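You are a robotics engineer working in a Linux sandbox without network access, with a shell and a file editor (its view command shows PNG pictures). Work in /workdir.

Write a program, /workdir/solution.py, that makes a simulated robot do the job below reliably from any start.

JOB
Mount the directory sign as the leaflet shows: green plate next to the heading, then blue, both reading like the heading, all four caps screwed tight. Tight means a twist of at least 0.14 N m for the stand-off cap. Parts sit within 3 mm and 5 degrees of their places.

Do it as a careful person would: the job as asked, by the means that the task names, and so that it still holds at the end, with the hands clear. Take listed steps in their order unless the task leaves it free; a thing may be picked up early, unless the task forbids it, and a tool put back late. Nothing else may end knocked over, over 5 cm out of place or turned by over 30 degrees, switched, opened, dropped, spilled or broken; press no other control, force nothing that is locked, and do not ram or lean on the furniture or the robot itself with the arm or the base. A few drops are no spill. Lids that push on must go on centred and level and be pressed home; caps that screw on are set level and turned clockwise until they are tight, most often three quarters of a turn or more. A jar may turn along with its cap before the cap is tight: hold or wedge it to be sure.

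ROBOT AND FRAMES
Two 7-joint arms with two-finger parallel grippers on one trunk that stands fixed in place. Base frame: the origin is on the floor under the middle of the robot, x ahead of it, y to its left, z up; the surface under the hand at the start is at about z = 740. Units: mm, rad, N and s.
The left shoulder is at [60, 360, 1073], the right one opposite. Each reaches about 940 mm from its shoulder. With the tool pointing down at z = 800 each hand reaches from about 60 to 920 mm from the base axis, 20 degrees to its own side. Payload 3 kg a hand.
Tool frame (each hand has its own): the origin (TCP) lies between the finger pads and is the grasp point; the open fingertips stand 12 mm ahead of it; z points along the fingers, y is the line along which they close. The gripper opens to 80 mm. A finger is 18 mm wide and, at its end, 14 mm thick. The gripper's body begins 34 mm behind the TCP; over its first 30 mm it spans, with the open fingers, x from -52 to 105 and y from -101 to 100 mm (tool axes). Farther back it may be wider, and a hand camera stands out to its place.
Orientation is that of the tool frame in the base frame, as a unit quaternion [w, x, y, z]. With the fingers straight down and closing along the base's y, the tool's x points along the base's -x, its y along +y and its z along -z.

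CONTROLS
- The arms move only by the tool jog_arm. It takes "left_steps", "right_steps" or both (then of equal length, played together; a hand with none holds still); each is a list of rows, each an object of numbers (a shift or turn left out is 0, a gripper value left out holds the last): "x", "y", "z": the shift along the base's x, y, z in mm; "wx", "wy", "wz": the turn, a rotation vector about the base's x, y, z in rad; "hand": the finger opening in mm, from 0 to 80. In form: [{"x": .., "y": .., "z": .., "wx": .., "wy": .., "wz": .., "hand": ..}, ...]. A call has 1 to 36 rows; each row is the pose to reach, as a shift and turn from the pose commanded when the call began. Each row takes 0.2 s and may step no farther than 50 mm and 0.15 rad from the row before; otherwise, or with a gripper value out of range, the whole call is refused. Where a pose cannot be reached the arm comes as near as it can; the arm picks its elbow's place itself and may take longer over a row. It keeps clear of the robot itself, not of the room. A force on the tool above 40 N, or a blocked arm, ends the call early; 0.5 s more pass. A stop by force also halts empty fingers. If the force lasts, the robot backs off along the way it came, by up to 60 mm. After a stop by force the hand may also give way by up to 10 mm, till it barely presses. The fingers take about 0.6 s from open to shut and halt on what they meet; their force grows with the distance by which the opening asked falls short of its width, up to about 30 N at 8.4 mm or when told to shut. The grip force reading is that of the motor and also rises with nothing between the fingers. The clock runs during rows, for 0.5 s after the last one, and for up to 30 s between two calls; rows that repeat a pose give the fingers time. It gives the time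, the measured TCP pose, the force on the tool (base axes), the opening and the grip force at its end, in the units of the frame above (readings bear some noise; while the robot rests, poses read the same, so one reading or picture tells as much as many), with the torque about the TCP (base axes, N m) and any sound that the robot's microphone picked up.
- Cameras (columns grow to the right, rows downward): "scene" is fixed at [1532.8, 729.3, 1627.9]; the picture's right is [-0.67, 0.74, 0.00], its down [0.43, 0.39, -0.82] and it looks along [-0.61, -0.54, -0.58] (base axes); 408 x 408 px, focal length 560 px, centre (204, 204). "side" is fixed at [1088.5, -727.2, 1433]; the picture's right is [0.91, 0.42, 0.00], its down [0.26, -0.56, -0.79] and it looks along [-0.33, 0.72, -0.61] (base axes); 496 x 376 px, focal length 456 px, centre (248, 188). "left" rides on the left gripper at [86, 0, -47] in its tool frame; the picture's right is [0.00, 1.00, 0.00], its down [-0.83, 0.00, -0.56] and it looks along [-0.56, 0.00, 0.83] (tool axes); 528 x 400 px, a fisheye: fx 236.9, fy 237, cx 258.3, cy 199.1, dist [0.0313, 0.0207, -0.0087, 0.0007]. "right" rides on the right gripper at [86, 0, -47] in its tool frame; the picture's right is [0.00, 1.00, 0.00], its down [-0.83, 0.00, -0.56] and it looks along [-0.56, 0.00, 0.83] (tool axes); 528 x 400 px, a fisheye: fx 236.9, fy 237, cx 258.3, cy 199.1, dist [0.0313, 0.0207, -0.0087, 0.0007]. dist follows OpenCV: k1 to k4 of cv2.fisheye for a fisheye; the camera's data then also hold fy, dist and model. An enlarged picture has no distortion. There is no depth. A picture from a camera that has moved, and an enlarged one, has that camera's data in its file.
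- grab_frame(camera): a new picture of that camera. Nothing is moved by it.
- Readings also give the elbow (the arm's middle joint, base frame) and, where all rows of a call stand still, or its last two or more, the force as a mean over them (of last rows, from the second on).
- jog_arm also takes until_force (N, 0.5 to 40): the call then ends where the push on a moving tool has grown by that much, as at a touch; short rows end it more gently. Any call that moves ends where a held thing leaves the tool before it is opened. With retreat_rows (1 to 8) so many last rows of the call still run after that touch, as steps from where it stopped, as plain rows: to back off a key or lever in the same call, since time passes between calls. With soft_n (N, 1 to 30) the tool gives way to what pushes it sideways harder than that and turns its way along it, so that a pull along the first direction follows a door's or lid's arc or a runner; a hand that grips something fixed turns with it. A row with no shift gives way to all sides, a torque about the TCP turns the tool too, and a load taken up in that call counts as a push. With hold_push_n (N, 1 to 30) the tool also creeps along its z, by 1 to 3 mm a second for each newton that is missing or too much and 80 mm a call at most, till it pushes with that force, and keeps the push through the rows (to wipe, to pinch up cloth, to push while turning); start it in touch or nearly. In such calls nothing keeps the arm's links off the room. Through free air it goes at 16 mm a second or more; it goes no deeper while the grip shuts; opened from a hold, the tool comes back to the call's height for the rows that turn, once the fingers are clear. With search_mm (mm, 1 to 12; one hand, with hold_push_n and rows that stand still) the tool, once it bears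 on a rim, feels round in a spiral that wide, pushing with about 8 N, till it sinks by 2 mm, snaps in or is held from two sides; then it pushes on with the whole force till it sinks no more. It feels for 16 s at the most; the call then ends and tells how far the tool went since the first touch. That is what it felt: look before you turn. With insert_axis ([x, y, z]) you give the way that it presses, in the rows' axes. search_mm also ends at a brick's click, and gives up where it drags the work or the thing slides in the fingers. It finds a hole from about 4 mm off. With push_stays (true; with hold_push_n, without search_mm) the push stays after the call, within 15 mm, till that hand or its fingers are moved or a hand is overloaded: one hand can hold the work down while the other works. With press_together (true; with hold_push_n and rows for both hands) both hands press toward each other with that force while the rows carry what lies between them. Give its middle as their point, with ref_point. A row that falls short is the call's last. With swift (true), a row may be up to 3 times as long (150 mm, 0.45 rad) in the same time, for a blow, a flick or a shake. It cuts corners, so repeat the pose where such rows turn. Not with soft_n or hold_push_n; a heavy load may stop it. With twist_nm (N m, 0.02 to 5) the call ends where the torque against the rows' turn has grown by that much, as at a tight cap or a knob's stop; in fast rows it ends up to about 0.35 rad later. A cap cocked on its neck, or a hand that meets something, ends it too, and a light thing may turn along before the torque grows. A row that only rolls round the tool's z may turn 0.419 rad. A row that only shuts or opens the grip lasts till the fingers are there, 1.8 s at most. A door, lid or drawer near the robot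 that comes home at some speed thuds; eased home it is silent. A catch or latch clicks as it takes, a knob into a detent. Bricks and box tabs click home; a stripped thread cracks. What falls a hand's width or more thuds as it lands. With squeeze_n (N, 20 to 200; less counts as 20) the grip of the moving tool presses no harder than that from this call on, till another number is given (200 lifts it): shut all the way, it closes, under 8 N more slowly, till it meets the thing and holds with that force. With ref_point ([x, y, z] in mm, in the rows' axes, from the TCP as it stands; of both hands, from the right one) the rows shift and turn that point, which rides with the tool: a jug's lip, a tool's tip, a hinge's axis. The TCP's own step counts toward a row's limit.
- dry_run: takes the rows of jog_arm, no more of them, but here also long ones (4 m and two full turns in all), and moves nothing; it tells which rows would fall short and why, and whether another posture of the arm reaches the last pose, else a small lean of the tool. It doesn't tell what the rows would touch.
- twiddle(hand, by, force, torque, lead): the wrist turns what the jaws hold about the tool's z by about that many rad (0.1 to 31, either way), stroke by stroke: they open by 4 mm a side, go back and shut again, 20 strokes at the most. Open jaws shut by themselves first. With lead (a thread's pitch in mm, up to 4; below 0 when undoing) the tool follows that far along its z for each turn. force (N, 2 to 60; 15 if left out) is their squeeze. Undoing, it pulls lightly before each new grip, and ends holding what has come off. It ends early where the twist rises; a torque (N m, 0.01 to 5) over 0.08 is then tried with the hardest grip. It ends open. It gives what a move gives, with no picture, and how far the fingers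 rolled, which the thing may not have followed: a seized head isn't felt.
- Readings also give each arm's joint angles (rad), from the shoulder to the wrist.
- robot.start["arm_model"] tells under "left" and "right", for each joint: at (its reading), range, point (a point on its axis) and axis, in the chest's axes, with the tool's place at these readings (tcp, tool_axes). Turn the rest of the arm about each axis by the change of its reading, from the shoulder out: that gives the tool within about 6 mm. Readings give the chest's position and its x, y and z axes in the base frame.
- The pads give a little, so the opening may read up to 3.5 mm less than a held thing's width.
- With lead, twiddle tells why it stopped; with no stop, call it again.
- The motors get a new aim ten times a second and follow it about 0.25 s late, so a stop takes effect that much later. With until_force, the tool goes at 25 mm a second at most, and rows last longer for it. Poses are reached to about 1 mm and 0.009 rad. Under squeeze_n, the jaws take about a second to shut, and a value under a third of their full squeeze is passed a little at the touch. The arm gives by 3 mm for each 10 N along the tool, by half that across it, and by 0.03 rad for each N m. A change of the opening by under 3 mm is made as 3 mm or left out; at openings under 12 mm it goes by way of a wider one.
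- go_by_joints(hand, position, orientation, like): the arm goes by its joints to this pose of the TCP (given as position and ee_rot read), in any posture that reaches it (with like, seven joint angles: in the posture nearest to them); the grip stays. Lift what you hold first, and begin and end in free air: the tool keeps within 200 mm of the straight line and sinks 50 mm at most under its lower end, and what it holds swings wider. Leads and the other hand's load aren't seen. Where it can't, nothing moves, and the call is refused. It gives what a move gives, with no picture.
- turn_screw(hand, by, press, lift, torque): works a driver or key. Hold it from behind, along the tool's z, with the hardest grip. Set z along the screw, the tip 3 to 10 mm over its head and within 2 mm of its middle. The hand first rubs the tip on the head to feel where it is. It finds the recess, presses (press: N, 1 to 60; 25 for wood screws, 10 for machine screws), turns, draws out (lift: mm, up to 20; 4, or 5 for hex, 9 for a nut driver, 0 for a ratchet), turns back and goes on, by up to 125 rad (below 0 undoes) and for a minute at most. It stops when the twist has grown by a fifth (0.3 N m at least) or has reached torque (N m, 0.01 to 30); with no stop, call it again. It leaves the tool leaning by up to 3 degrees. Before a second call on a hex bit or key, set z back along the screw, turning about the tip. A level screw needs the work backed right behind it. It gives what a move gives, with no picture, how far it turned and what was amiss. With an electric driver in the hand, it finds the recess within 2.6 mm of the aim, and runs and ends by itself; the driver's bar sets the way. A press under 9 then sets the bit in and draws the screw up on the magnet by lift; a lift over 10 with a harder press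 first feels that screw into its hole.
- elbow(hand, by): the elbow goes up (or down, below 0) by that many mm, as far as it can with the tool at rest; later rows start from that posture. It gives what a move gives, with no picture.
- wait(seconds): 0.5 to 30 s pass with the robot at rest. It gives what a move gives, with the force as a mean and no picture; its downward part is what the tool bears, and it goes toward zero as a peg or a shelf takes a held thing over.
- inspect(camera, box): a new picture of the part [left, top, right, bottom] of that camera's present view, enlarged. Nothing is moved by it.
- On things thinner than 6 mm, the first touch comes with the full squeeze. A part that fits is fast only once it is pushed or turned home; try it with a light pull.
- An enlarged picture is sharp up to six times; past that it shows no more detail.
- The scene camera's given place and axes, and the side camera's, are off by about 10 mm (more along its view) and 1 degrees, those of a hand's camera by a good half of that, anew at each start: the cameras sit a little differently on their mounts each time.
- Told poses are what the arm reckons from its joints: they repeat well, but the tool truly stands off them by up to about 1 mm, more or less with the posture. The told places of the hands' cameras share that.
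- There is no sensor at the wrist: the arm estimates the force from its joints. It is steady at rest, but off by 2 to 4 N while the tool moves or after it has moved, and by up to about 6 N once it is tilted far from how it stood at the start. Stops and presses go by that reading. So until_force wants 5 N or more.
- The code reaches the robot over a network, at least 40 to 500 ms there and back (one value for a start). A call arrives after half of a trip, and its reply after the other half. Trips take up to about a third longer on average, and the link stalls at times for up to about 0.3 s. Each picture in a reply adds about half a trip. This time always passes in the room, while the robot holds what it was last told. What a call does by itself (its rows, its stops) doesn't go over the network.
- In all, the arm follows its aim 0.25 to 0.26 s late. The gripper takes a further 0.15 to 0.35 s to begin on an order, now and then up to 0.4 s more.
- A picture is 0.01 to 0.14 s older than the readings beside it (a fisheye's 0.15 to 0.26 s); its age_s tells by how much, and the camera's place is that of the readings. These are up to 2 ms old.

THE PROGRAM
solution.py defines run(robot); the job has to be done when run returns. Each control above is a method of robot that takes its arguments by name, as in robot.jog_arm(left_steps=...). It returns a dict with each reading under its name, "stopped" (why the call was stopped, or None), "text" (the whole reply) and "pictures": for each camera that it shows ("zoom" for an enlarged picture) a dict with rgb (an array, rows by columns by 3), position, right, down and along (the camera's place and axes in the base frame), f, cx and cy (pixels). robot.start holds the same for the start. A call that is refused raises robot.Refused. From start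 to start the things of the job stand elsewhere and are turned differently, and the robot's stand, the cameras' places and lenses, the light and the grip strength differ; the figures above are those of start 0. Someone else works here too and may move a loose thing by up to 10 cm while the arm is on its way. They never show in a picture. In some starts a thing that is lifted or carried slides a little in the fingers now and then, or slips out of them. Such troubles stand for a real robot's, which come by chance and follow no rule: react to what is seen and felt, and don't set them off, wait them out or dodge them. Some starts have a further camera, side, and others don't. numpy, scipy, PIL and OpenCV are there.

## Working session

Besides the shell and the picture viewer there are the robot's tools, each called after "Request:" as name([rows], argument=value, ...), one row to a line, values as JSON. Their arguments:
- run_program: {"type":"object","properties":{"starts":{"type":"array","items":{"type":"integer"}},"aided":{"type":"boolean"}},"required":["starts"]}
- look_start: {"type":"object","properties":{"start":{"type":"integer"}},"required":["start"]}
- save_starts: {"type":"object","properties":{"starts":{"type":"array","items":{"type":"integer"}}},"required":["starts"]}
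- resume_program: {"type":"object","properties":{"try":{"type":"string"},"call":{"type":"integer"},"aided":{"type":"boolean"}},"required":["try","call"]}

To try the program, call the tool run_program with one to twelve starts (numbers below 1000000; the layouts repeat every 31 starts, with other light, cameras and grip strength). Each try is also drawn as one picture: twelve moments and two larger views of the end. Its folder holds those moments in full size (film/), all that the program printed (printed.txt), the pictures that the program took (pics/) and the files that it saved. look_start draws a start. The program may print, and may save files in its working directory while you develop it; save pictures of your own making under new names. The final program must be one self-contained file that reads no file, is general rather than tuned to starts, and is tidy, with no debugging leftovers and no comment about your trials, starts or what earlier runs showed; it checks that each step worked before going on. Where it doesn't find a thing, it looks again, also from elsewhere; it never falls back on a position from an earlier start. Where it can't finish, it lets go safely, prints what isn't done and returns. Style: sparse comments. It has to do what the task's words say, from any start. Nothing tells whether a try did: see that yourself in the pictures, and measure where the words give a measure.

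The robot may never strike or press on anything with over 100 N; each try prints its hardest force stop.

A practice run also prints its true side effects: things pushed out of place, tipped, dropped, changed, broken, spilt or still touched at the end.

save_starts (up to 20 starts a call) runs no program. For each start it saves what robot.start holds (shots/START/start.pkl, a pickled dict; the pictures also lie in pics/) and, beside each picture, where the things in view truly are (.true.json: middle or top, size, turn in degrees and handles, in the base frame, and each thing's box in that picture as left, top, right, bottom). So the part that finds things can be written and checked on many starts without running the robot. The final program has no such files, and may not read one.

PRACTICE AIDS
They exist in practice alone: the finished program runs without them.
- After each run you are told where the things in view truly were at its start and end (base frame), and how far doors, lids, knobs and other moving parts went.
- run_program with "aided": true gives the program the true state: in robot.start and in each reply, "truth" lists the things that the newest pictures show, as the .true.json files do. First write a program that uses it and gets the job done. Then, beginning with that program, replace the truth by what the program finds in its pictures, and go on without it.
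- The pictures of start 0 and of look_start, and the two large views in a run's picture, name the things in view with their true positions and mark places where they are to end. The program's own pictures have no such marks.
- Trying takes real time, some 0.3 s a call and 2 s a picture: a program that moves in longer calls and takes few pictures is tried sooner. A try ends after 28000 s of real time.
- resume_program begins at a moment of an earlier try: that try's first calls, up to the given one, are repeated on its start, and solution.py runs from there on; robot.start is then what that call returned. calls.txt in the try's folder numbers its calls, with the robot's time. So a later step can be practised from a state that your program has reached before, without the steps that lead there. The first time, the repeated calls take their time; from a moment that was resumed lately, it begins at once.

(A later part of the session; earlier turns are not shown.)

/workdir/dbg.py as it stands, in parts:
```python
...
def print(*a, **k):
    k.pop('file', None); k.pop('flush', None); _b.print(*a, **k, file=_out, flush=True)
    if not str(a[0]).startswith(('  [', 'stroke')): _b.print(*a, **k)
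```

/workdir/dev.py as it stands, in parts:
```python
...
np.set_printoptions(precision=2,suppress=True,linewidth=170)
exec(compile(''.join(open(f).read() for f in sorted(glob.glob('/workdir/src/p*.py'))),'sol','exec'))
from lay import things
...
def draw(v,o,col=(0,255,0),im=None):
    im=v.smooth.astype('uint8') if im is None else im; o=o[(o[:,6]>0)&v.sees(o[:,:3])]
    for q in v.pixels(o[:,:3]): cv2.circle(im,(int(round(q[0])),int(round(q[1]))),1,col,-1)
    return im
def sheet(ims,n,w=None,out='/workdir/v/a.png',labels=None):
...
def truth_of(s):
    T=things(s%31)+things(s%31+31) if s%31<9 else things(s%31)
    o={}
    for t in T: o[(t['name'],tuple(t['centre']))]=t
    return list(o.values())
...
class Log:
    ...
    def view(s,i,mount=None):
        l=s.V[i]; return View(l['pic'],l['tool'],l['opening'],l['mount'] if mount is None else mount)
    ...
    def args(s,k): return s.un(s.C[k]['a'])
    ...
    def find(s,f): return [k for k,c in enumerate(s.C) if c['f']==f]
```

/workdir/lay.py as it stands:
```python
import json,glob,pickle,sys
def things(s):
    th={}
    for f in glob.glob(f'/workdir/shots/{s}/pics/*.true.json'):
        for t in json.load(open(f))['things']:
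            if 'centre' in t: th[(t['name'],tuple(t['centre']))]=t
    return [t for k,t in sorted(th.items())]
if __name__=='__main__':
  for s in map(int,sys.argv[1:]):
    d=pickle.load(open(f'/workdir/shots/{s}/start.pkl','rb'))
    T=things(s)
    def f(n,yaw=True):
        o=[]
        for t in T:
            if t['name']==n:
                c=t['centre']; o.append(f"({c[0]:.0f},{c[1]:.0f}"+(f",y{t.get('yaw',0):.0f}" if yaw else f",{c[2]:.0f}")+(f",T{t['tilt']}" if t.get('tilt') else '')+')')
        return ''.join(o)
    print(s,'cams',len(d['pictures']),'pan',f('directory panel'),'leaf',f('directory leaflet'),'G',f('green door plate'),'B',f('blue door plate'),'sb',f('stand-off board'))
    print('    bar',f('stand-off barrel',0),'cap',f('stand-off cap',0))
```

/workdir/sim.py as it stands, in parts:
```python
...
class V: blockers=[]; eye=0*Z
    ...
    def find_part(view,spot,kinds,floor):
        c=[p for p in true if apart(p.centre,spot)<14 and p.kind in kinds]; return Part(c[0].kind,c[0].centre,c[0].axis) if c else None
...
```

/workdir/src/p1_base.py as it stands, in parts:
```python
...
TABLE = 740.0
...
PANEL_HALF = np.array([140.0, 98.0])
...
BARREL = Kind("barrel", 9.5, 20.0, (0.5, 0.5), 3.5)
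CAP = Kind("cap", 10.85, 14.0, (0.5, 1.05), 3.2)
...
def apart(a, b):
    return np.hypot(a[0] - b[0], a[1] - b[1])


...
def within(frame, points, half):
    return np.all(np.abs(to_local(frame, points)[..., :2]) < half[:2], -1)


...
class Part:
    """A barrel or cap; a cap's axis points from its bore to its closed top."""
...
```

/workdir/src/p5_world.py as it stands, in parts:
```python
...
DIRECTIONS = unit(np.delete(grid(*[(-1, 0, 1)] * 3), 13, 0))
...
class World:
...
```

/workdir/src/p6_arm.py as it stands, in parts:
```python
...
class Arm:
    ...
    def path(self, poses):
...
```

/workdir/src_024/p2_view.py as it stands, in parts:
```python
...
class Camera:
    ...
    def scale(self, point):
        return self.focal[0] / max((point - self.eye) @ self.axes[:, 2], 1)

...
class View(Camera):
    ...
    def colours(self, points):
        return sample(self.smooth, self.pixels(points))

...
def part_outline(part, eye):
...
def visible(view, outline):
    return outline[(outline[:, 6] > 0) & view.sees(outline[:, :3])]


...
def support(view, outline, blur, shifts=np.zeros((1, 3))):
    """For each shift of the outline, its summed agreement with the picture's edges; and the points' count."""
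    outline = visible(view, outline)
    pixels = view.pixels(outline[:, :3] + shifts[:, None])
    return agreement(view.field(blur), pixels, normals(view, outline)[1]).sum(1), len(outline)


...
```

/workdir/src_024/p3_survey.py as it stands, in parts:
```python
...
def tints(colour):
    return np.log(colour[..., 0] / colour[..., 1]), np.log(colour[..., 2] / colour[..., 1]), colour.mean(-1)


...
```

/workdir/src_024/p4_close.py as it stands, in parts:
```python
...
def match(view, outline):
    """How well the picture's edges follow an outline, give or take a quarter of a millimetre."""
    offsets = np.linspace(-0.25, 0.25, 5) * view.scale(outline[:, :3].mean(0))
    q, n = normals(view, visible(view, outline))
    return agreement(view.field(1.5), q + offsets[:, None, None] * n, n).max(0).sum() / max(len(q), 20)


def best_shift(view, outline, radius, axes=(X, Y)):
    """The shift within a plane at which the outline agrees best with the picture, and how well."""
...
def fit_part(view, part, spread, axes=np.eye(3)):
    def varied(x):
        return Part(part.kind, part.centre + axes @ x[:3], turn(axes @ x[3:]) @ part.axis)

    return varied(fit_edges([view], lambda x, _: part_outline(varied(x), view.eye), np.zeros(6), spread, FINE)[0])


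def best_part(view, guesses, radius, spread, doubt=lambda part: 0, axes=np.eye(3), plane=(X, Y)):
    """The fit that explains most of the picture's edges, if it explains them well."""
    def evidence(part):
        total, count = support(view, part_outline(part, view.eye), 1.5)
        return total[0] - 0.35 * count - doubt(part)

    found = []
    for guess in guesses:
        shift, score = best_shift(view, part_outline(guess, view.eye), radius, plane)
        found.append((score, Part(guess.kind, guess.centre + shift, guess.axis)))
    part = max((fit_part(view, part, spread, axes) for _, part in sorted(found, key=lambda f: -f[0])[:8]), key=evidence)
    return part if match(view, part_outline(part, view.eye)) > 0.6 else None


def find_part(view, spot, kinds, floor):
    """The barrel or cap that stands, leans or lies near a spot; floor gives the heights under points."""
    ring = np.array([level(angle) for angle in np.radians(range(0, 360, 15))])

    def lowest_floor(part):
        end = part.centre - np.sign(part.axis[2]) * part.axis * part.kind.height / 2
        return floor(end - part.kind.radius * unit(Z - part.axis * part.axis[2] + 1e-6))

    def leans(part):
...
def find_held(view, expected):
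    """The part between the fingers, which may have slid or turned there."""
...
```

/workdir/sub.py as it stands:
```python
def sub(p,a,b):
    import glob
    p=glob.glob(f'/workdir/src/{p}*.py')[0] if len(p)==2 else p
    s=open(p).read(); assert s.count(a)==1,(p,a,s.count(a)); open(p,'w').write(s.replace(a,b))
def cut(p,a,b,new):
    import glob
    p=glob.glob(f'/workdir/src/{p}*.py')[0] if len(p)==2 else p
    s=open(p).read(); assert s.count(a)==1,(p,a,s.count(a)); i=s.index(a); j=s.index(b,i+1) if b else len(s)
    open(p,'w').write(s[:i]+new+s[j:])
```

View /workdir/runs/026_start148/film.png

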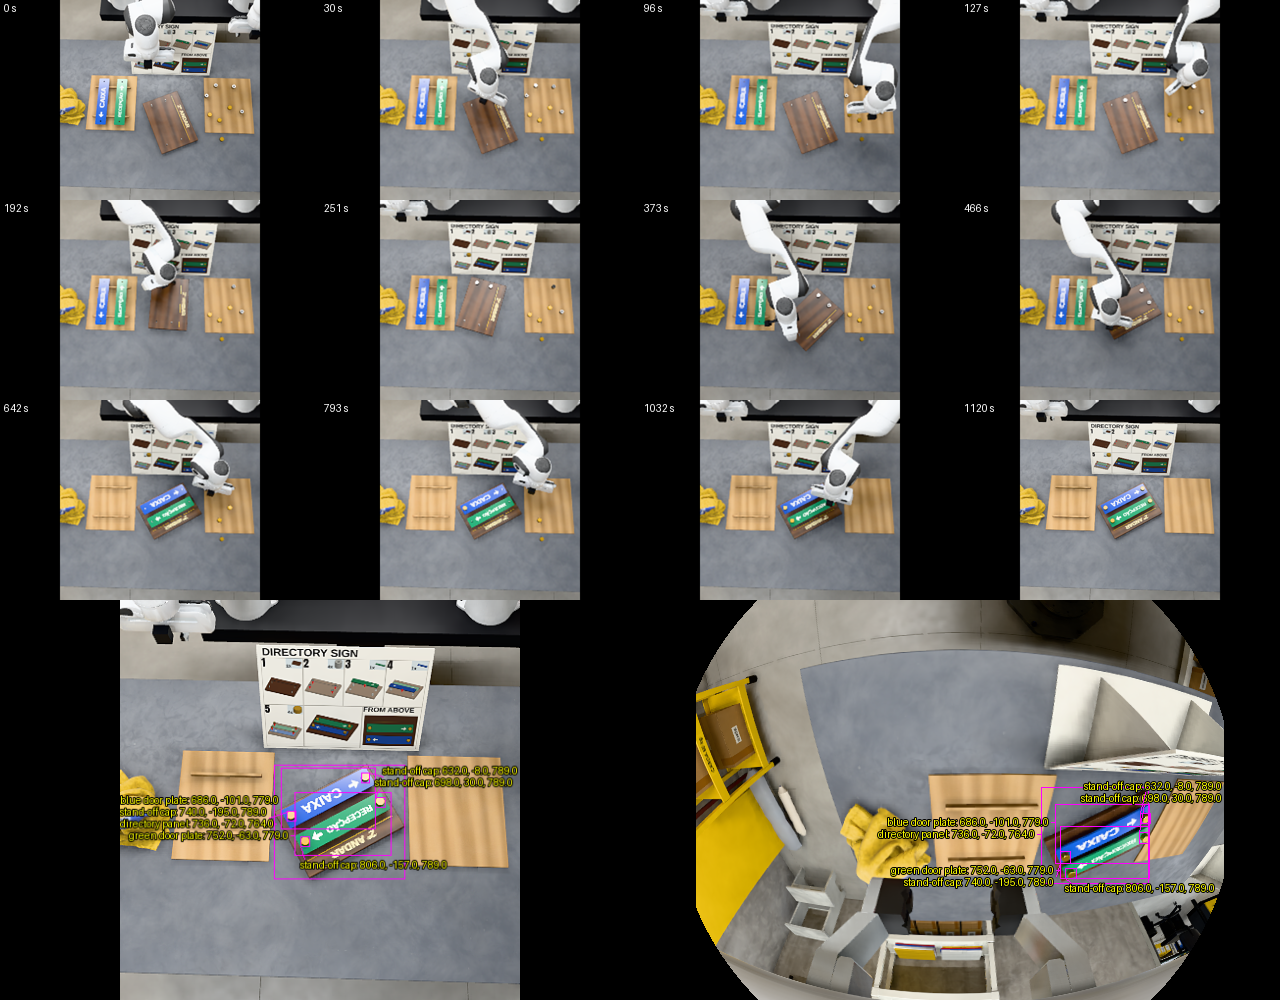

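```bash
cd /workdir && grep -v stroke runs/026_start121/trace.txt | sed -n '101,125p' | grep "find_part\|Trouble" | cut -c1-130; cat > t61.py <<'E'
from dev import *
L=Log('026_start121'); ims=[]; lab=[]
for k in (12,19,42,51,65,79,80,81):
    if L.C[k]['f']!='find_part': continue
    a=L.args(k); v=a[0]; ims.append(L.V[L.C[k]['a'][0][1]]['pic']['rgb']); lab.append(f"{k} {a[1].round()} sc{v.scale(a[1]):.1f}")
sheet(ims,4,w=330,labels=lab)
E
python3 t61.py
```

```text
  [220 t476] #79 find_part [84] None (0.4s)
  [222 t482] #80 find_part [85] None (0.4s)
  [224 t486] #81 find_part [86] None (0.4s)
  [226 t490] #82 find_part [87] barrel [732.16 236.97 749.5 ] tilt 90.0 m 0.65  (0.4s)
  [228 t494] #83 find_part [88] barrel [737.15 237.58 749.5 ] tilt 90.0 m 0.82  (0.4s)
  [230 t497] #84 find_part [89] barrel [737.21 238.5  749.5 ] tilt 90.0 m 0.78  (0.3s)
  [242 t518] #87 find_part [92] barrel [738.6  285.34 756.  ] tilt 0.0 m 0.77  (0.3s)
  [244 t522] #88 find_part [93] barrel [738.78 285.44 756.  ] tilt 0.0 m 0.90  (0.3s)
```

View /workdir/v/a.png

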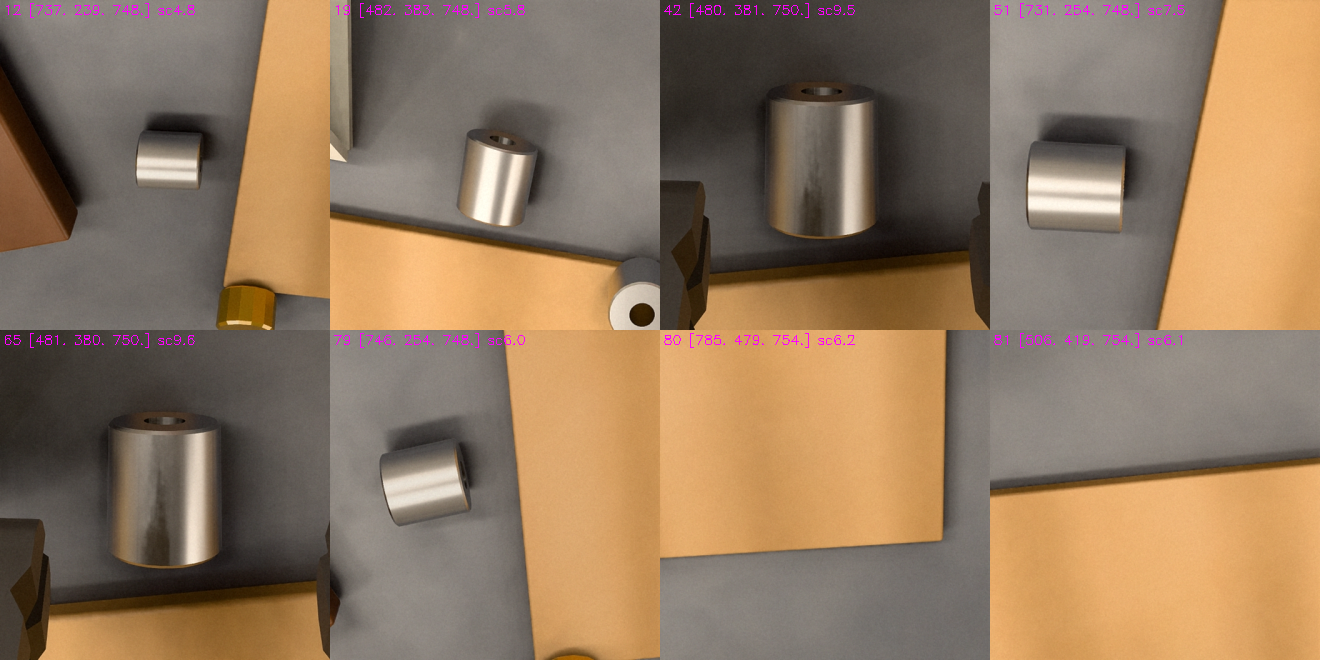

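```bash
cd /workdir && cat > t62.py <<'E'
from dev import *
import dev
G=dev.__dict__
floor=lambda q:np.full(np.shape(q)[:-1],TABLE)
def bp(view, guesses, radius, spread, doubt=lambda part: 0, axes=np.eye(3), plane=(X, Y)):
    found = []
    for guess in guesses:
        shift, score = best_shift(view, part_outline(guess, view.eye), radius, plane)
        found.append((score, Part(guess.kind, guess.centre + shift, guess.axis)))
    out=[]
    for sc,p in sorted(found,key=lambda f:-f[0])[:8]:
        q=fit_part(view,p,spread,axes); t,c=support(view,part_outline(q,view.eye),1.5)
        print(f"   {p.kind.name} g{p.axis} {sc:.2f} -> {q.centre} {q.axis} m {match(view,part_outline(q,view.eye)):.2f} sup {t[0]:.1f}/{c} doubt {doubt(q):.1f} ev {t[0]-.35*c-doubt(q):.1f}"); out.append((t[0]-.35*c-doubt(q),q))
    G['OUT']=out
    return None
G['best_part']=bp; ims=[]
for name,ks in(('026_start121',(12,19,42,65)),('024_start121',(20,))):
    L=Log(name)
    for k in ks:
        a=L.args(k); print(k); find_part(a[0],a[1],a[2],floor); ims.append(draw(a[0],part_outline(max(G['OUT'],key=lambda o:o[0])[1],a[0].eye)))
sheet(ims,3,w=400)
E
python3 t62.py | cut -c1-170
```

```text
12
   barrel g[0. 1. 0.] 0.64 -> [728.47 236.41 749.56] [-0.    1.   -0.08] m 0.60 sup 24.8/44 doubt 0.0 ev 9.4
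   cap g[0. 0. 1.] 0.61 -> [742.87 235.41 738.28] [0.03 0.04 1.  ] m 0.63 sup 39.9/72 doubt 6.8 ev 8.0
   cap g[0.37 0.   0.93] 0.61 -> [732.81 237.22 748.11] [ 0.45 -0.01  0.89] m 0.66 sup 39.1/72 doubt 8.5 ev 5.4
   cap g[-0. -0. -1.] 0.57 -> [742.23 235.54 738.17] [ 0.01 -0.06 -1.  ] m 0.62 sup 38.8/70 doubt 7.0 ev 7.3
   cap g[-1.  0.  0.] 0.54 -> [732.92 236.91 747.67] [-0.99 -0.02  0.1 ] m 0.59 sup 35.9/72 doubt 1.3 ev 9.4
   cap g[ 0.26 -0.26  0.93] 0.53 -> [729.73 238.17 749.65] [ 0.31 -0.28  0.91] m 0.54 sup 32.5/72 doubt 8.0 ev -0.7
   cap g[-0.37  0.    0.93] 0.52 -> [736.81 236.09 742.51] [-0.41  0.01  0.91] m 0.62 sup 40.0/72 doubt 13.8 ev 1.0
   cap g[0.26 0.26 0.93] 0.51 -> [734.75 235.6  744.64] [0.29 0.16 0.94] m 0.63 sup 40.0/72 doubt 11.1 ev 3.7
19
   cap g[0. 1. 0.] 0.62 -> [484.63 380.78 744.53] [0.01 1.   0.01] m 0.70 sup 28.3/44 doubt 3.9 ev 9.1
   cap g[-0. -1.  0.] 0.61 -> [482.58 382.85 751.56] [-0.09 -0.99  0.05] m 0.58 sup 23.8/44 doubt 0.0 ev 8.4
   cap g[-0.26  0.26  0.93] 0.55 -> [482.23 381.01 748.64] [-0.26  0.15  0.95] m 0.60 sup 38.5/72 doubt 8.0 ev 5.3
   barrel g[0. 1. 0.] 0.55 -> [482.73 385.21 748.49] [ 0.08  0.99 -0.08] m 0.46 sup 18.3/44 doubt 0.0 ev 2.9
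   cap g[-0.37  0.    0.93] 0.51 -> [482.72 380.51 749.76] [-0.38 -0.08  0.92] m 0.47 sup 27.2/72 doubt 8.0 ev -6.0
   cap g[-0.26 -0.26  0.93] 0.50 -> [481.91 377.43 746.74] [-0.27 -0.21  0.94] m 0.54 sup 30.6/72 doubt 9.1 ev -3.7
   barrel g[1. 0. 0.] 0.45 -> [480.7  382.05 747.83] [ 1.   -0.02  0.06] m 0.54 sup 31.3/70 doubt 0.0 ev 6.8
   cap g[0. 0. 1.] 0.44 -> [481.96 380.48 745.31] [-0.05 -0.07  1.  ] m 0.43 sup 24.7/72 doubt 0.1 ev -0.6
42
   barrel g[1. 0. 0.] 0.43 -> [479.9  379.35 750.22] [ 1.  -0.1  0. ] m 0.60 sup 32.7/70 doubt 0.0 ev 8.2
   barrel g[0. 1. 0.] 0.42 -> [481.35 381.49 750.83] [ 0.05  0.99 -0.1 ] m 0.38 sup 12.5/44 doubt 0.0 ev -2.9
   barrel g[-0.37  0.    0.93] 0.39 -> [481.54 380.11 750.59] [-0.16 -0.04  0.99] m 0.37 sup 16.1/70 doubt 8.0 ev -16.4
   barrel g[0. 0. 1.] 0.38 -> [482.09 379.94 748.63] [ 0. -0.  1.] m 0.42 sup 19.7/70 doubt 0.0 ev -4.8
   barrel g[0.37 0.   0.93] 0.38 -> [481.74 378.53 753.01] [0.33 0.02 0.95] m 0.35 sup 16.8/70 doubt 8.0 ev -15.7
   barrel g[-0.97  0.26  0.  ] 0.38 -> [480.62 378.72 748.26] [-0.97  0.23 -0.03] m 0.53 sup 24.4/70 doubt 0.0 ev -0.1
   barrel g[0.26 0.97 0.  ] 0.33 -> [482.77 394.24 754.82] [ 0.24  0.97 -0.08] m 0.52 sup 26.1/58 doubt 2.0 ev 3.8
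   barrel g[-0.26  0.97  0.  ] 0.32 -> [482.69 385.49 747.78] [-0.28  0.96  0.02] m 0.30 sup 9.2/44 doubt 0.0 ev -6.2
65
   barrel g[1. 0. 0.] 0.45 -> [480.   379.92 749.21] [ 1.   -0.09  0.  ] m 0.69 sup 45.4/70 doubt 0.0 ev 20.9
   barrel g[0. 1. 0.] 0.44 -> [480.83 382.23 753.4 ] [ 0.04  1.   -0.  ] m 0.51 sup 17.3/44 doubt 1.4 ev 0.5
   barrel g[-0.97  0.26  0.  ] 0.39 -> [480.28 377.77 749.  ] [-0.98  0.19 -0.03] m 0.48 sup 22.6/70 doubt 0.0 ev -1.9
   barrel g[-0.37  0.    0.93] 0.39 -> [481.89 378.55 753.92] [-0.34 -0.03  0.94] m 0.41 sup 18.7/70 doubt 8.0 ev -13.8
   barrel g[0. 0. 1.] 0.38 -> [482.12 380.18 748.5 ] [ 0.02 -0.05  1.  ] m 0.39 sup 18.0/70 doubt 0.0 ev -6.5
   barrel g[0.37 0.   0.93] 0.37 -> [480.69 378.6  754.75] [0.34 0.04 0.94] m 0.39 sup 19.2/70 doubt 8.0 ev -13.3
   barrel g[0.26 0.97 0.  ] 0.33 -> [482.8  377.34 746.74] [0.28 0.96 0.01] m 0.38 sup 10.3/44 doubt 0.4 ev -5.5
   barrel g[ 0.26 -0.26  0.93] 0.33 -> [482.97 379.3  752.02] [ 0.26 -0.26  0.93] m 0.30 sup 14.6/70 doubt 8.0 ev -17.9
20
   cap g[0. 0. 1.] 0.58 -> [479.64 377.04 743.32] [ 0.02 -0.02  1.  ] m 0.68 sup 41.2/72 doubt 1.5 ev 14.5
   barrel g[-0.   -0.37  0.93] 0.57 -> [481.18 390.48 756.33] [-0.04 -0.36  0.93] m 0.66 sup 41.8/70 doubt 9.1 ev 8.2
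   cap g[-0.26 -0.26  0.93] 0.53 -> [480.52 381.22 746.34] [-0.2  -0.24  0.95] m 0.59 sup 35.7/72 doubt 9.2 ev 1.4
   cap g[-0.   -0.37  0.93] 0.53 -> [480.08 377.89 744.6 ] [-0.03 -0.45  0.89] m 0.62 sup 35.8/72 doubt 12.0 ev -1.5
   cap g[0.   0.37 0.93] 0.50 -> [479.55 373.93 748.82] [-0.    0.38  0.92] m 0.53 sup 31.9/72 doubt 8.0 ev -1.3
   barrel g[1. 0. 0.] 0.50 -> [480.08 382.97 750.06] [ 0.99 -0.1  -0.02] m 0.73 sup 29.5/44 doubt 0.0 ev 14.1
   cap g[-0.26  0.26  0.93] 0.50 -> [483.7  393.2  750.69] [-0.26  0.25  0.93] m 0.53 sup 34.2/72 doubt 8.0 ev 1.0
   cap g[-0. -0. -1.] 0.50 -> [479.47 375.66 740.67] [-0.01  0.04 -1.  ] m 0.60 sup 37.3/70 doubt 4.3 ev 8.5
```

View /workdir/v/a.png

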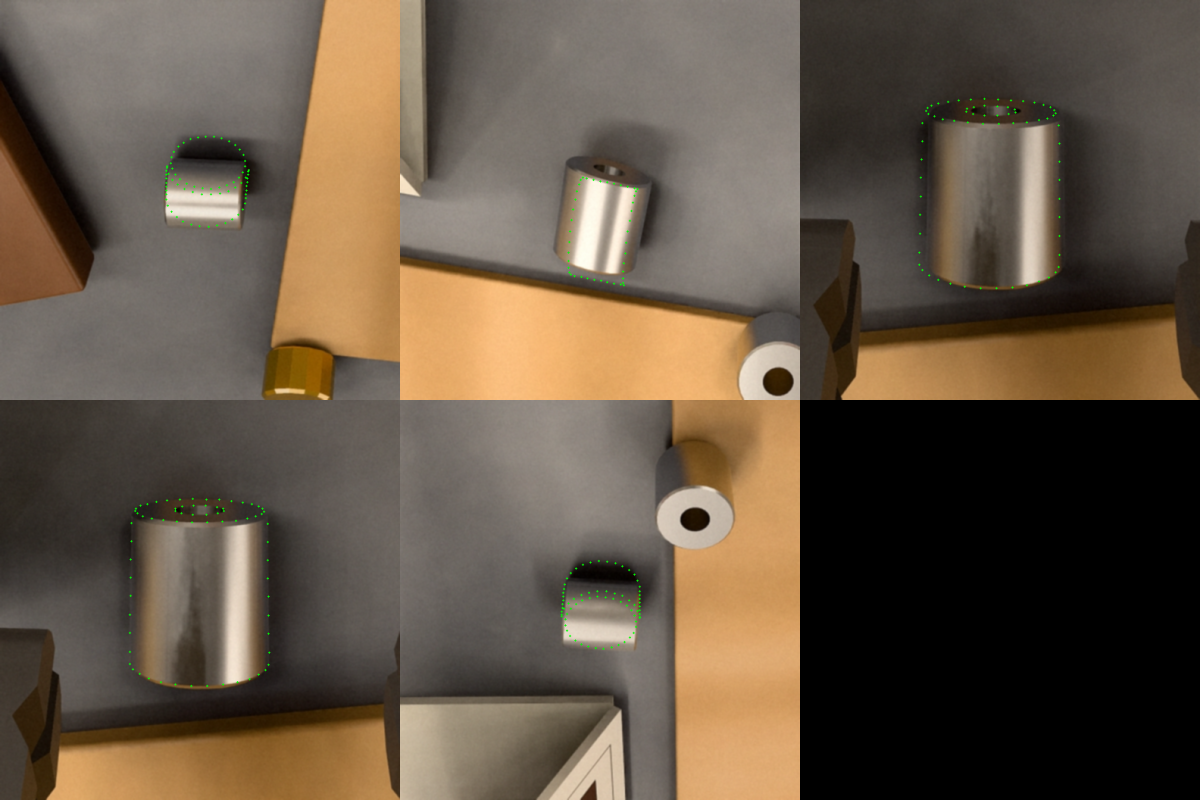

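```bash
cd /workdir && cat lay.py | head -20; cat > ds.py <<'E'
"""Dataset of logged find_part calls with labels."""
from dev import *
import os
def build():
    D=[]
    for d in sorted(glob.glob('runs/0[12][0-9]_start*')):
        if int(d[5:8])<18 or not os.path.exists(d+'/log.pkl'): continue
        try: L=Log(d[5:])
        except Exception as e: print(d,e); continue
        if L.dir!=os.path.abspath(d): 
            L=Log.__new__(Log); L.dir=d; x=pickle.load(open(d+'/log.pkl','rb')); L.V,L.C,L.R=x['views'],x['calls'],x.get('raw')
        s=int(d.split('start')[1]); panel=boards=None; held=False; nplate=0
        for k,c in enumerate(L.C):
            r=c.get('r')
            if c['f']=='find_panel' and r is not None: panel=r
            if c['f']=='fit_mount' and r is not None: panel=r[1]
            if c['f']=='find_boards' and r is not None: boards=r
            if c['f']=='find_held': held=True
            if c['f']=='measure_plate': nplate+=1
            if c['f']!='find_part': continue
            _,vid,mount=c['a'][0]; spot=c['a'][1]; l=L.V[vid]
            if nplate and within(panel,spot,PANEL_HALF+25): continue
            T=l['truth']; exact=T is not None
            if T is None:
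                T=truth_of(s)
            T=[t for t in T if ('barrel' in t['name'] or 'cap' in t['name']) and 'centre' in t and apart(t['centre'],spot)<24]
            t=min(T,key=lambda t:apart(t['centre'],spot)) if T else None
            sure=exact or not held
            D.append(dict(run=d[5:],k=k,l={a:l[a] for a in('pic','tool','opening')},mount=mount,spot=spot,kinds=[x[1] for x in c['a'][2]],panel=panel,boards=boards,t=t,sure=sure,r=r))
    pickle.dump(D,open('ds.pkl','wb')); print(len(D))
def load(): return pickle.load(open('ds.pkl','rb'))
def view(e): return View(e['l']['pic'],e['l']['tool'],e['l']['opening'],e['mount'])
def floor(e):
    w=World(); w.panel,w.boards=e['panel'],e['boards']; return w.floor
def kinds(e): return [BARREL if k=='barrel' else CAP for k in e['kinds']]
def res(e): r=e['r']; return r and Part(BARREL if r[1]=='barrel' else CAP,r[2],r[3])
if __name__=='__main__': build()
E
python3 ds.py; ls -la ds.pkl
```

```text
import json,glob,pickle,sys
def things(s):
    th={}
    for f in glob.glob(f'/workdir/shots/{s}/pics/*.true.json'):
        for t in json.load(open(f))['things']:
            if 'centre' in t: th[(t['name'],tuple(t['centre']))]=t
    return [t for k,t in sorted(th.items())]
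if __name__=='__main__':
  for s in map(int,sys.argv[1:]):
    d=pickle.load(open(f'/workdir/shots/{s}/start.pkl','rb'))
    T=things(s)
    def f(n,yaw=True):
        o=[]
        for t in T:
            if t['name']==n:
                c=t['centre']; o.append(f"({c[0]:.0f},{c[1]:.0f}"+(f",y{t.get('yaw',0):.0f}" if yaw else f",{c[2]:.0f}")+(f",T{t['tilt']}" if t.get('tilt') else '')+')')
        return ''.join(o)
    print(s,'cams',len(d['pictures']),'pan',f('directory panel'),'leaf',f('directory leaflet'),'G',f('green door plate'),'B',f('blue door plate'),'sb',f('stand-off board'))
    print('    bar',f('stand-off barrel',0),'cap',f('stand-off cap',0))
1850
-rw-r--r-- 1 agent agent 1549220166 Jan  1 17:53 ds.pkl
```

```bash
cd /workdir && cat > t63.py <<'E'
from ds import *
D=load(); rows=[]
def gold(v,p):
    c=v.colours(p.centre+5*DIRECTIONS)+4
    return np.median(np.log(c[:,2]/c[:,1])),np.median(np.log(c[:,0]/c[:,1]))
for i,e in enumerate(D):
    p=res(e)
    if p is None or e['t'] is None or not e['sure'] or apart(e['t']['centre'],p.centre)>5 or p.kind.name not in e['t']['name']: continue
    v=view(e); rows.append((p.kind.name,*gold(v,p),round(np.degrees(p.tilt)),i,e['run']))
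ims=[];lab=[]
for k in('cap','barrel'):
    R=sorted([r for r in rows if r[0]==k],key=lambda r:r[1]); a=np.array([r[1] for r in R]); print(k,len(R),np.quantile(a,[0,.01,.05,.25,.5,.75,.95,.99,1]))
    for r in (R[-10:] if k=='cap' else R[:10]):
        im=D[r[4]]['l']['pic']['rgb']; ims.append(cv2.resize(im,(250,250))); lab.append(f"{r[1]:.2f} {r[2]:.2f} {r[5]}")
a=np.array([r[1] for r in rows if r[0]=='barrel' and r[3]>45]); print('lying',len(a),np.quantile(a,[0,.25,.5,.75,1]))
sheet(ims,5,labels=lab)
E
python3 t63.py
```

```text
cap 483 [-2.92 -2.74 -2.56 -2.06 -1.72 -0.61 -0.21 -0.14 -0.07]
barrel 582 [-1.12 -0.88 -0.63 -0.12 -0.06 -0.02  0.01  0.04  0.12]
lying 74 [-0.8  -0.08 -0.07 -0.06  0.03]
```

View /workdir/v/a.png

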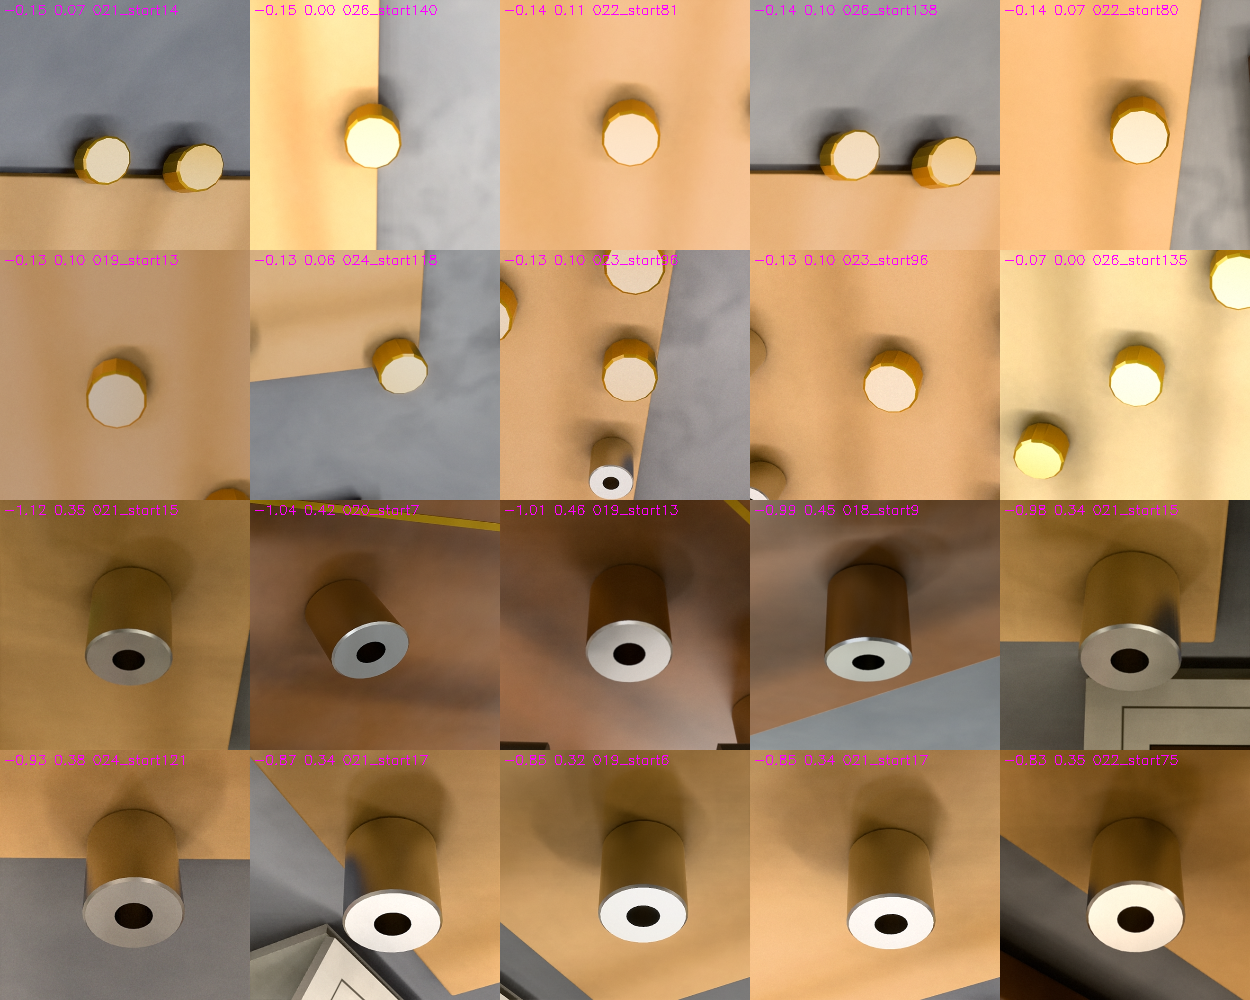

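```bash
cd /workdir && cat > t63.py <<'E'
from ds import *
D=load(); rows=[]
def gold(v,p):
    o=visible(v,part_outline(p,v.eye))
    c=v.colours(p.centre+np.multiply.outer([0.95,0.85,0.6],o[:,:3]-p.centre))+8
    return np.quantile(np.log(c[...,2]/c[...,1]),[.1,.2,.35])
for i,e in enumerate(D):
    p=res(e)
    if p is None or e['t'] is None or not e['sure'] or apart(e['t']['centre'],p.centre)>5 or p.kind.name not in e['t']['name']: continue
    v=view(e); rows.append((p.kind.name,gold(v,p),round(np.degrees(p.tilt)),i,p.centre[2]-p.half_height))
for n,f in(('cap',lambda r:r[0]=='cap'),('barrel',lambda r:r[0]=='barrel' and r[2]<45),('lying',lambda r:r[0]=='barrel' and r[2]>45),('lying table',lambda r:r[0]=='barrel' and r[2]>45 and r[4]<742)):
    a=np.array([r[1] for r in rows if f(r)]); print(n,len(a)); print(np.quantile(a,[0,.01,.05,.25,.5,.75,.95,.99,1],axis=0).T)
E
python3 t63.py
```

```text
cap 483
[[-2.67 -2.55 -2.44 -2.31 -2.2  -2.   -1.72 -1.43 -1.24]
 [-2.41 -2.37 -2.29 -2.15 -2.03 -1.78 -1.39 -1.03 -0.82]
 [-2.34 -2.27 -2.18 -1.99 -1.78 -1.36 -0.45 -0.35 -0.26]]
barrel 508
[[-1.52 -1.42 -1.24 -0.96 -0.8  -0.6  -0.07 -0.    0.02]
 [-1.42 -1.3  -1.07 -0.82 -0.66 -0.47 -0.05  0.    0.03]
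 [-1.19 -1.02 -0.84 -0.64 -0.47 -0.11 -0.01  0.02  0.03]]
lying 74
[[-0.93 -0.92 -0.79 -0.29 -0.25 -0.19 -0.05 -0.    0.  ]
 [-0.89 -0.8  -0.7  -0.24 -0.19 -0.14 -0.04  0.01  0.01]
 [-0.69 -0.67 -0.58 -0.16 -0.13 -0.08 -0.01  0.03  0.03]]
lying table 69
[[-0.9  -0.84 -0.52 -0.28 -0.25 -0.19 -0.05 -0.    0.  ]
 [-0.77 -0.76 -0.43 -0.23 -0.19 -0.12 -0.04  0.01  0.01]
 [-0.59 -0.54 -0.23 -0.16 -0.13 -0.08 -0.01  0.03  0.03]]
```

```bash
cd /workdir && cat > e14.py <<'E'
from sub import *
sub('p4','''def find_part(view, spot, kinds, floor):''','''def off_colour(view, part):
    """0 to 1: a cap always shows some deep gold, a barrel no more than the wood that it mirrors."""
    outline = part_outline(part, view.eye)
    colours = view.colours(part.centre + np.multiply.outer([0.95, 0.85, 0.6], outline[outline[:, 6] > 0, :3] - part.centre))
    blue = np.quantile(tints(colours + 8)[1], 0.1)
    return np.clip(blue + 1.1 if part.kind is CAP else -1.7 - blue, 0, 1)


def find_part(view, spot, kinds, floor):''')
sub('p4','''        return total[0] - 0.35 * count - doubt(part)
''','''        return total[0] - 0.35 * count - doubt(part) - 15 * off_colour(view, part)
''')
sub('p4','''        found.append((score, Part(guess.kind, guess.centre + shift, guess.axis)))
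''','''        part = Part(guess.kind, guess.centre + shift, guess.axis)
        found.append((score - 0.3 * off_colour(view, part), part))
''')
E
python3 e14.py; cat > t64.py <<'E'
import sys
from ds import *
import dev
G=dev.__dict__
D=load(); out=[]
src=''.join(open(f).read() for f in sorted(glob.glob('/workdir/src/p*.py')))
for a in sys.argv[3:]:
    o,n=a.split('=>'); assert o in src,o; src=src.replace(o,n)
exec(compile(src,'sol','exec'),G)
import ds; ds.__dict__.update({k:G[k] for k in('View','World','BARREL','CAP','Part')})
for i,e in enumerate(D):
    if i%2!=int(sys.argv[1]) or not e['sure']: continue
    r=e['r']; easy=r is not None and e['t'] is not None and abs(r[3][2])>.7
    if easy and i%8>1: continue
    v=view(e); p=G['find_part'](v,e['spot'],kinds(e),floor(e))
    out.append((i,p and (p.kind.name,p.centre,p.axis),p and G['match'](v,G['part_outline'](p,v.eye))))
pickle.dump(out,open(f'/tmp/{sys.argv[2]}_{sys.argv[1]}.pkl','wb'))
E
cat > t65.py <<'E'
import pickle,sys,numpy as np,collections,os
np.set_printoptions(precision=1,suppress=True)
if not os.path.exists('/tmp/meta.pkl'):
    D=pickle.load(open('ds.pkl','rb')); pickle.dump([{k:v for k,v in e.items() if k!='l'} for e in D],open('/tmp/meta.pkl','wb'))
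D=pickle.load(open('/tmp/meta.pkl','rb'))
def cls(e,p):
    t=e['t']; d=t and np.hypot(*(np.array(t['centre'])-e['spot'])[:2])
    if t is None or not any(k in t['name'] for k in e['kinds']): return 'empty-'+('ghost' if p else 'ok')
    ly='lying' if t.get('tilt',0)>45 else 'stand'
    if not p: return ly+('-missed' if d<14 else '-farmissed')
    ok=p[0] in t['name'] and np.linalg.norm(p[1]-t['centre'])<5 and (abs(p[2][2])<.7)==(45<t.get('tilt',0)<135)
    return ly+('-ok' if ok else '-wrong')
for n in sys.argv[1:]:
    O=sum((pickle.load(open(f'/tmp/{n}_{j}.pkl','rb')) for j in(0,1)),[])
    if n==sys.argv[1]: print('logged',sorted(collections.Counter(cls(D[i],D[i]['r'] and D[i]['r'][1:]) for i,_,_ in O).items()))
    print(n,sorted(collections.Counter(cls(D[i],p) for i,p,m in O).items()))
if os.environ.get('L'):
    for i,p,m in O:
        c=cls(D[i],p)
        if not c.endswith('ok') or (m and m<.6): print(i,D[i]['run'],D[i]['k'],c,D[i]['spot'],p,m and round(m,2),D[i]['t'] and (D[i]['t']['name'][10:],D[i]['t']['centre'],D[i]['t'].get('tilt')))
E
(python3 t64.py 0 a & python3 t64.py 1 a; wait); L=1 python3 t65.py a | cut -c1-220
```

```text
logged [('empty-ghost', 7), ('empty-ok', 192), ('lying-farmissed', 1), ('lying-missed', 2), ('lying-ok', 82), ('lying-wrong', 6), ('stand-farmissed', 4), ('stand-missed', 4), ('stand-ok', 233), ('stand-wrong', 2)]
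a [('empty-ghost', 7), ('empty-ok', 192), ('lying-farmissed', 1), ('lying-missed', 1), ('lying-ok', 86), ('lying-wrong', 3), ('stand-farmissed', 4), ('stand-missed', 4), ('stand-ok', 233), ('stand-wrong', 2)]
96 018_start25 112 stand-farmissed [716.  131.  764.8] None None ('barrel', [723.0, 151.0, 767.0], 0)
98 018_start25 114 stand-farmissed [743.  152.  764.8] None None ('barrel', [723.0, 151.0, 767.0], 0)
108 018_start28 11 lying-wrong [734. 239. 748.] ('barrel', array([729.6, 235.3, 749.5]), array([-0.1,  1. ,  0. ])) 0.73 ('barrel', [737.0, 236.0, 749.0], 90)
144 018_start28 85 stand-farmissed [581.   20.  764.8] None None ('barrel', [588.0, 3.0, 767.0], 0)
154 018_start28 111 lying-farmissed [758.  137.  764.8] None None ('barrel', [758.0, 157.0, 767.0], 180)
240 019_start13 75 stand-wrong [896. 101. 754.] ('cap', array([903.3,  95.6, 753. ]), array([0., 0., 1.])) 0.86 ('cap', [901.0, 91.0, 753.0], 0)
378 020_start11 31 stand-wrong [ 548. -142.  754.] ('barrel', array([ 562.7, -131.8,  755.5]), array([0.9, 0.5, 0. ])) 0.83 ('cap', [533.0, -135.0, 753.0], 0)
714 022_start80 68 stand-missed [620.7 279.5 791. ] None None ('cap', [625.0, 280.0, 790.0], 1)
1032 023_start111 28 empty-ghost [ 680. -217.  754.] ('barrel', array([ 680., -216.,  756.]), array([0., 0., 1.])) 0.85 None
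1130 023_start96 29 empty-ghost [ 644. -184.  754.] ('barrel', array([ 644.7, -182.7,  756. ]), array([0., 0., 1.])) 0.82 None
1428 024_start121 11 lying-wrong [737. 239. 748.] ('barrel', array([731.3, 236.4, 749.5]), array([-0.1,  1. ,  0. ])) 0.69 ('barrel', [737.0, 236.0, 749.0], 90)
1520 026_start121 19 lying-missed [482. 383. 748.] None None ('barrel', [480.0, 379.0, 749.0], 90)
1656 026_start134 28 empty-ghost [566. 224. 754.] ('barrel', array([564.7, 222.2, 756. ]), array([0., 0., 1.])) 0.85 None
717 022_start80 80 empty-ghost [ 671. -577.  748.] ('barrel', array([ 673.1, -585.5,  749.5]), array([1., 0., 0.])) 0.69 None
1031 023_start111 19 stand-missed [ 765.3 -200.   756. ] None None ('barrel', [766.0, -200.0, 756.0], 0)
1033 023_start111 29 empty-ghost [ 680. -216.  756.] ('barrel', array([ 680.8, -216. ,  756. ]), array([0., 0., 1.])) 0.87 None
1129 023_start96 20 stand-missed [ 662.7 -124.3  756. ] None None ('barrel', [663.0, -123.0, 756.0], 0)
1131 023_start96 30 empty-ghost [ 644.7 -182.7  756. ] ('barrel', array([ 644.6, -182.6,  756. ]), array([0., 0., 1.])) 0.89 None
1197 024_start113 22 stand-farmissed [503.  308.  752.8] None None ('barrel', [503.0, 285.0, 756.0], 0)
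1477 024_start123 31 empty-ghost [575.  173.  764.8] ('barrel', array([575.4, 173.9, 766.8]), array([0., 0., 1.])) 0.94 None
1513 026_start121 12 lying-wrong [737. 239. 748.] ('barrel', array([732. , 237.4, 749.5]), array([ 0.1, -1. ,  0. ])) 0.69 ('barrel', [737.0, 236.0, 749.0], 90)
1655 026_start134 19 stand-missed [572.  139.6 756. ] None None ('barrel', [571.0, 140.0, 756.0], 0)
```

```bash
cd /workdir && cat > e15.py <<'E'
from sub import *
sub('p4','''    return part if match(view, part_outline(part, view.eye)) > 0.6 else None


def off''','''    # Gleams and shadows run alongside the true edges and may have caught the fit.
    beside = [Part(part.kind, part.centre + step * way, part.axis) for way in plane for step in (-6, -2, 2, 6)]
    part = max([part] + [fit_part(view, other, spread, axes) for other in beside], key=evidence)
    return part if match(view, part_outline(part, view.eye)) > 0.6 else None


def off''')
E
python3 e15.py; (python3 t64.py 0 b & python3 t64.py 1 b; wait); L=1 python3 t65.py a b | grep -v "empty-ghost \[\|farmissed \["| cut -c1-220; cat > t66.py <<'E'
import pickle,sys,numpy as np
np.set_printoptions(precision=2,suppress=True)
D=pickle.load(open('/tmp/meta.pkl','rb'))
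for n in sys.argv[1:]:
    O=sum((pickle.load(open(f'/tmp/{n}_{j}.pkl','rb')) for j in(0,1)),[])
    for ly in(0,1):
        R=[(m,np.linalg.norm((p[1]-D[i]['t']['centre'])[:2])) for i,p,m in O if p and D[i]['t'] and p[0] in D[i]['t']['name'] and (abs(p[2][2])<.7)==ly]
        print(n,ly,len(R),np.quantile(R,[0,.02,.1,.5,.9,.98],axis=0).T.tolist().__repr__()[:0],np.quantile(R,[0,.02,.1,.5,.9,.98],axis=0).T.ravel())
E
python3 t66.py a b
```

```text
logged [('empty-ghost', 7), ('empty-ok', 192), ('lying-farmissed', 1), ('lying-missed', 2), ('lying-ok', 82), ('lying-wrong', 6), ('stand-farmissed', 4), ('stand-missed', 4), ('stand-ok', 233), ('stand-wrong', 2)]
a [('empty-ghost', 7), ('empty-ok', 192), ('lying-farmissed', 1), ('lying-missed', 1), ('lying-ok', 86), ('lying-wrong', 3), ('stand-farmissed', 4), ('stand-missed', 4), ('stand-ok', 233), ('stand-wrong', 2)]
b [('empty-ghost', 7), ('empty-ok', 192), ('lying-farmissed', 1), ('lying-ok', 87), ('lying-wrong', 3), ('stand-farmissed', 2), ('stand-missed', 4), ('stand-ok', 235), ('stand-wrong', 2)]
108 018_start28 11 lying-wrong [734. 239. 748.] ('barrel', array([729.6, 235.3, 749.5]), array([-0.1,  1. ,  0. ])) 0.73 ('barrel', [737.0, 236.0, 749.0], 90)
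240 019_start13 75 stand-wrong [896. 101. 754.] ('cap', array([903.3,  95.6, 753. ]), array([0., 0., 1.])) 0.86 ('cap', [901.0, 91.0, 753.0], 0)
378 020_start11 31 stand-wrong [ 548. -142.  754.] ('barrel', array([ 562.7, -131.8,  755.5]), array([0.9, 0.5, 0. ])) 0.83 ('cap', [533.0, -135.0, 753.0], 0)
714 022_start80 68 stand-missed [620.7 279.5 791. ] None None ('cap', [625.0, 280.0, 790.0], 1)
1428 024_start121 11 lying-wrong [737. 239. 748.] ('barrel', array([731.3, 236.4, 749.5]), array([-0.1,  1. ,  0. ])) 0.69 ('barrel', [737.0, 236.0, 749.0], 90)
1031 023_start111 19 stand-missed [ 765.3 -200.   756. ] None None ('barrel', [766.0, -200.0, 756.0], 0)
1129 023_start96 20 stand-missed [ 662.7 -124.3  756. ] None None ('barrel', [663.0, -123.0, 756.0], 0)
1513 026_start121 12 lying-wrong [737. 239. 748.] ('barrel', array([732. , 237.4, 749.5]), array([ 0.1, -1. ,  0. ])) 0.69 ('barrel', [737.0, 236.0, 749.0], 90)
1655 026_start134 19 stand-missed [572.  139.6 756. ] None None ('barrel', [571.0, 140.0, 756.0], 0)
a 0 243  [0.63 0.75 0.79 0.86 0.91 0.94 0.02 0.25 0.56 1.34 2.49 3.39]
a 1 80  [0.63 0.66 0.69 0.79 0.87 0.88 0.53 0.59 0.83 1.61 2.39 5.41]
b 0 245  [0.63 0.75 0.79 0.86 0.91 0.94 0.02 0.25 0.57 1.33 2.48 3.33]
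b 1 81  [0.66 0.66 0.69 0.79 0.87 0.88 0.53 0.59 0.83 1.55 2.38 5.4 ]
```

```bash
cd /workdir && cat > t67.py <<'E'
from dev import *
import sys
n=0; oc=[]; big=[]
for d in sorted(glob.glob('runs/02[346]_start*'))[int(sys.argv[1])::2]:
    if 'pkl' not in ' '.join(glob.glob(d+'/*')): continue
    L=Log.__new__(Log); x=pickle.load(open(d+'/log.pkl','rb')); L.V,L.C=x['views'],x['calls']
    for k in L.find('find_part'):
        r=L.res(k)
        if r and r.centre[2]>780: oc.append(('on plate',r.kind.name,round(float(off_colour(L.args(k)[0],r)),2)))
    for k in L.find('find_held'):
        a=L.args(k); r=L.res(k); n+=1
        try: p=find_held(*a)
        except Miss: p=None
        if r: oc.append(('held',r.kind.name,round(float(off_colour(a[0],r)),1)))
        if (p is None)!=(r is None): print(d,k,'differs',p is None)
        elif p and (np.linalg.norm(p.foot-r.foot)>.4 or p.axis@r.axis<.9995): print(d,k,p.kind.name,p.foot-r.foot,np.degrees(np.arccos(p.axis@r.axis)).round(1),[round(match(a[0],part_outline(q,a[0].eye)),2) for q in(r,p)])
import collections; print(n,collections.Counter(oc))
E
(python3 t67.py 0 > o0.txt & python3 t67.py 1 > o1.txt; wait); cat o0.txt o1.txt | cut -c1-400
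```

```text
runs/024_start112 26 barrel [ 0.35 -0.   -0.22] 0.0 [np.float64(0.96), np.float64(0.96)]
209 Counter({('held', 'barrel', 0.0): 105, ('held', 'cap', 0.0): 104, ('on plate', 'cap', 0.0): 2})
runs/024_start115 70 cap [-0.07  1.04  1.57] 0.6 [np.float64(0.76), np.float64(0.94)]
240 Counter({('held', 'barrel', 0.0): 120, ('held', 'cap', 0.0): 119, ('on plate', 'cap', 0.0): 6})
```

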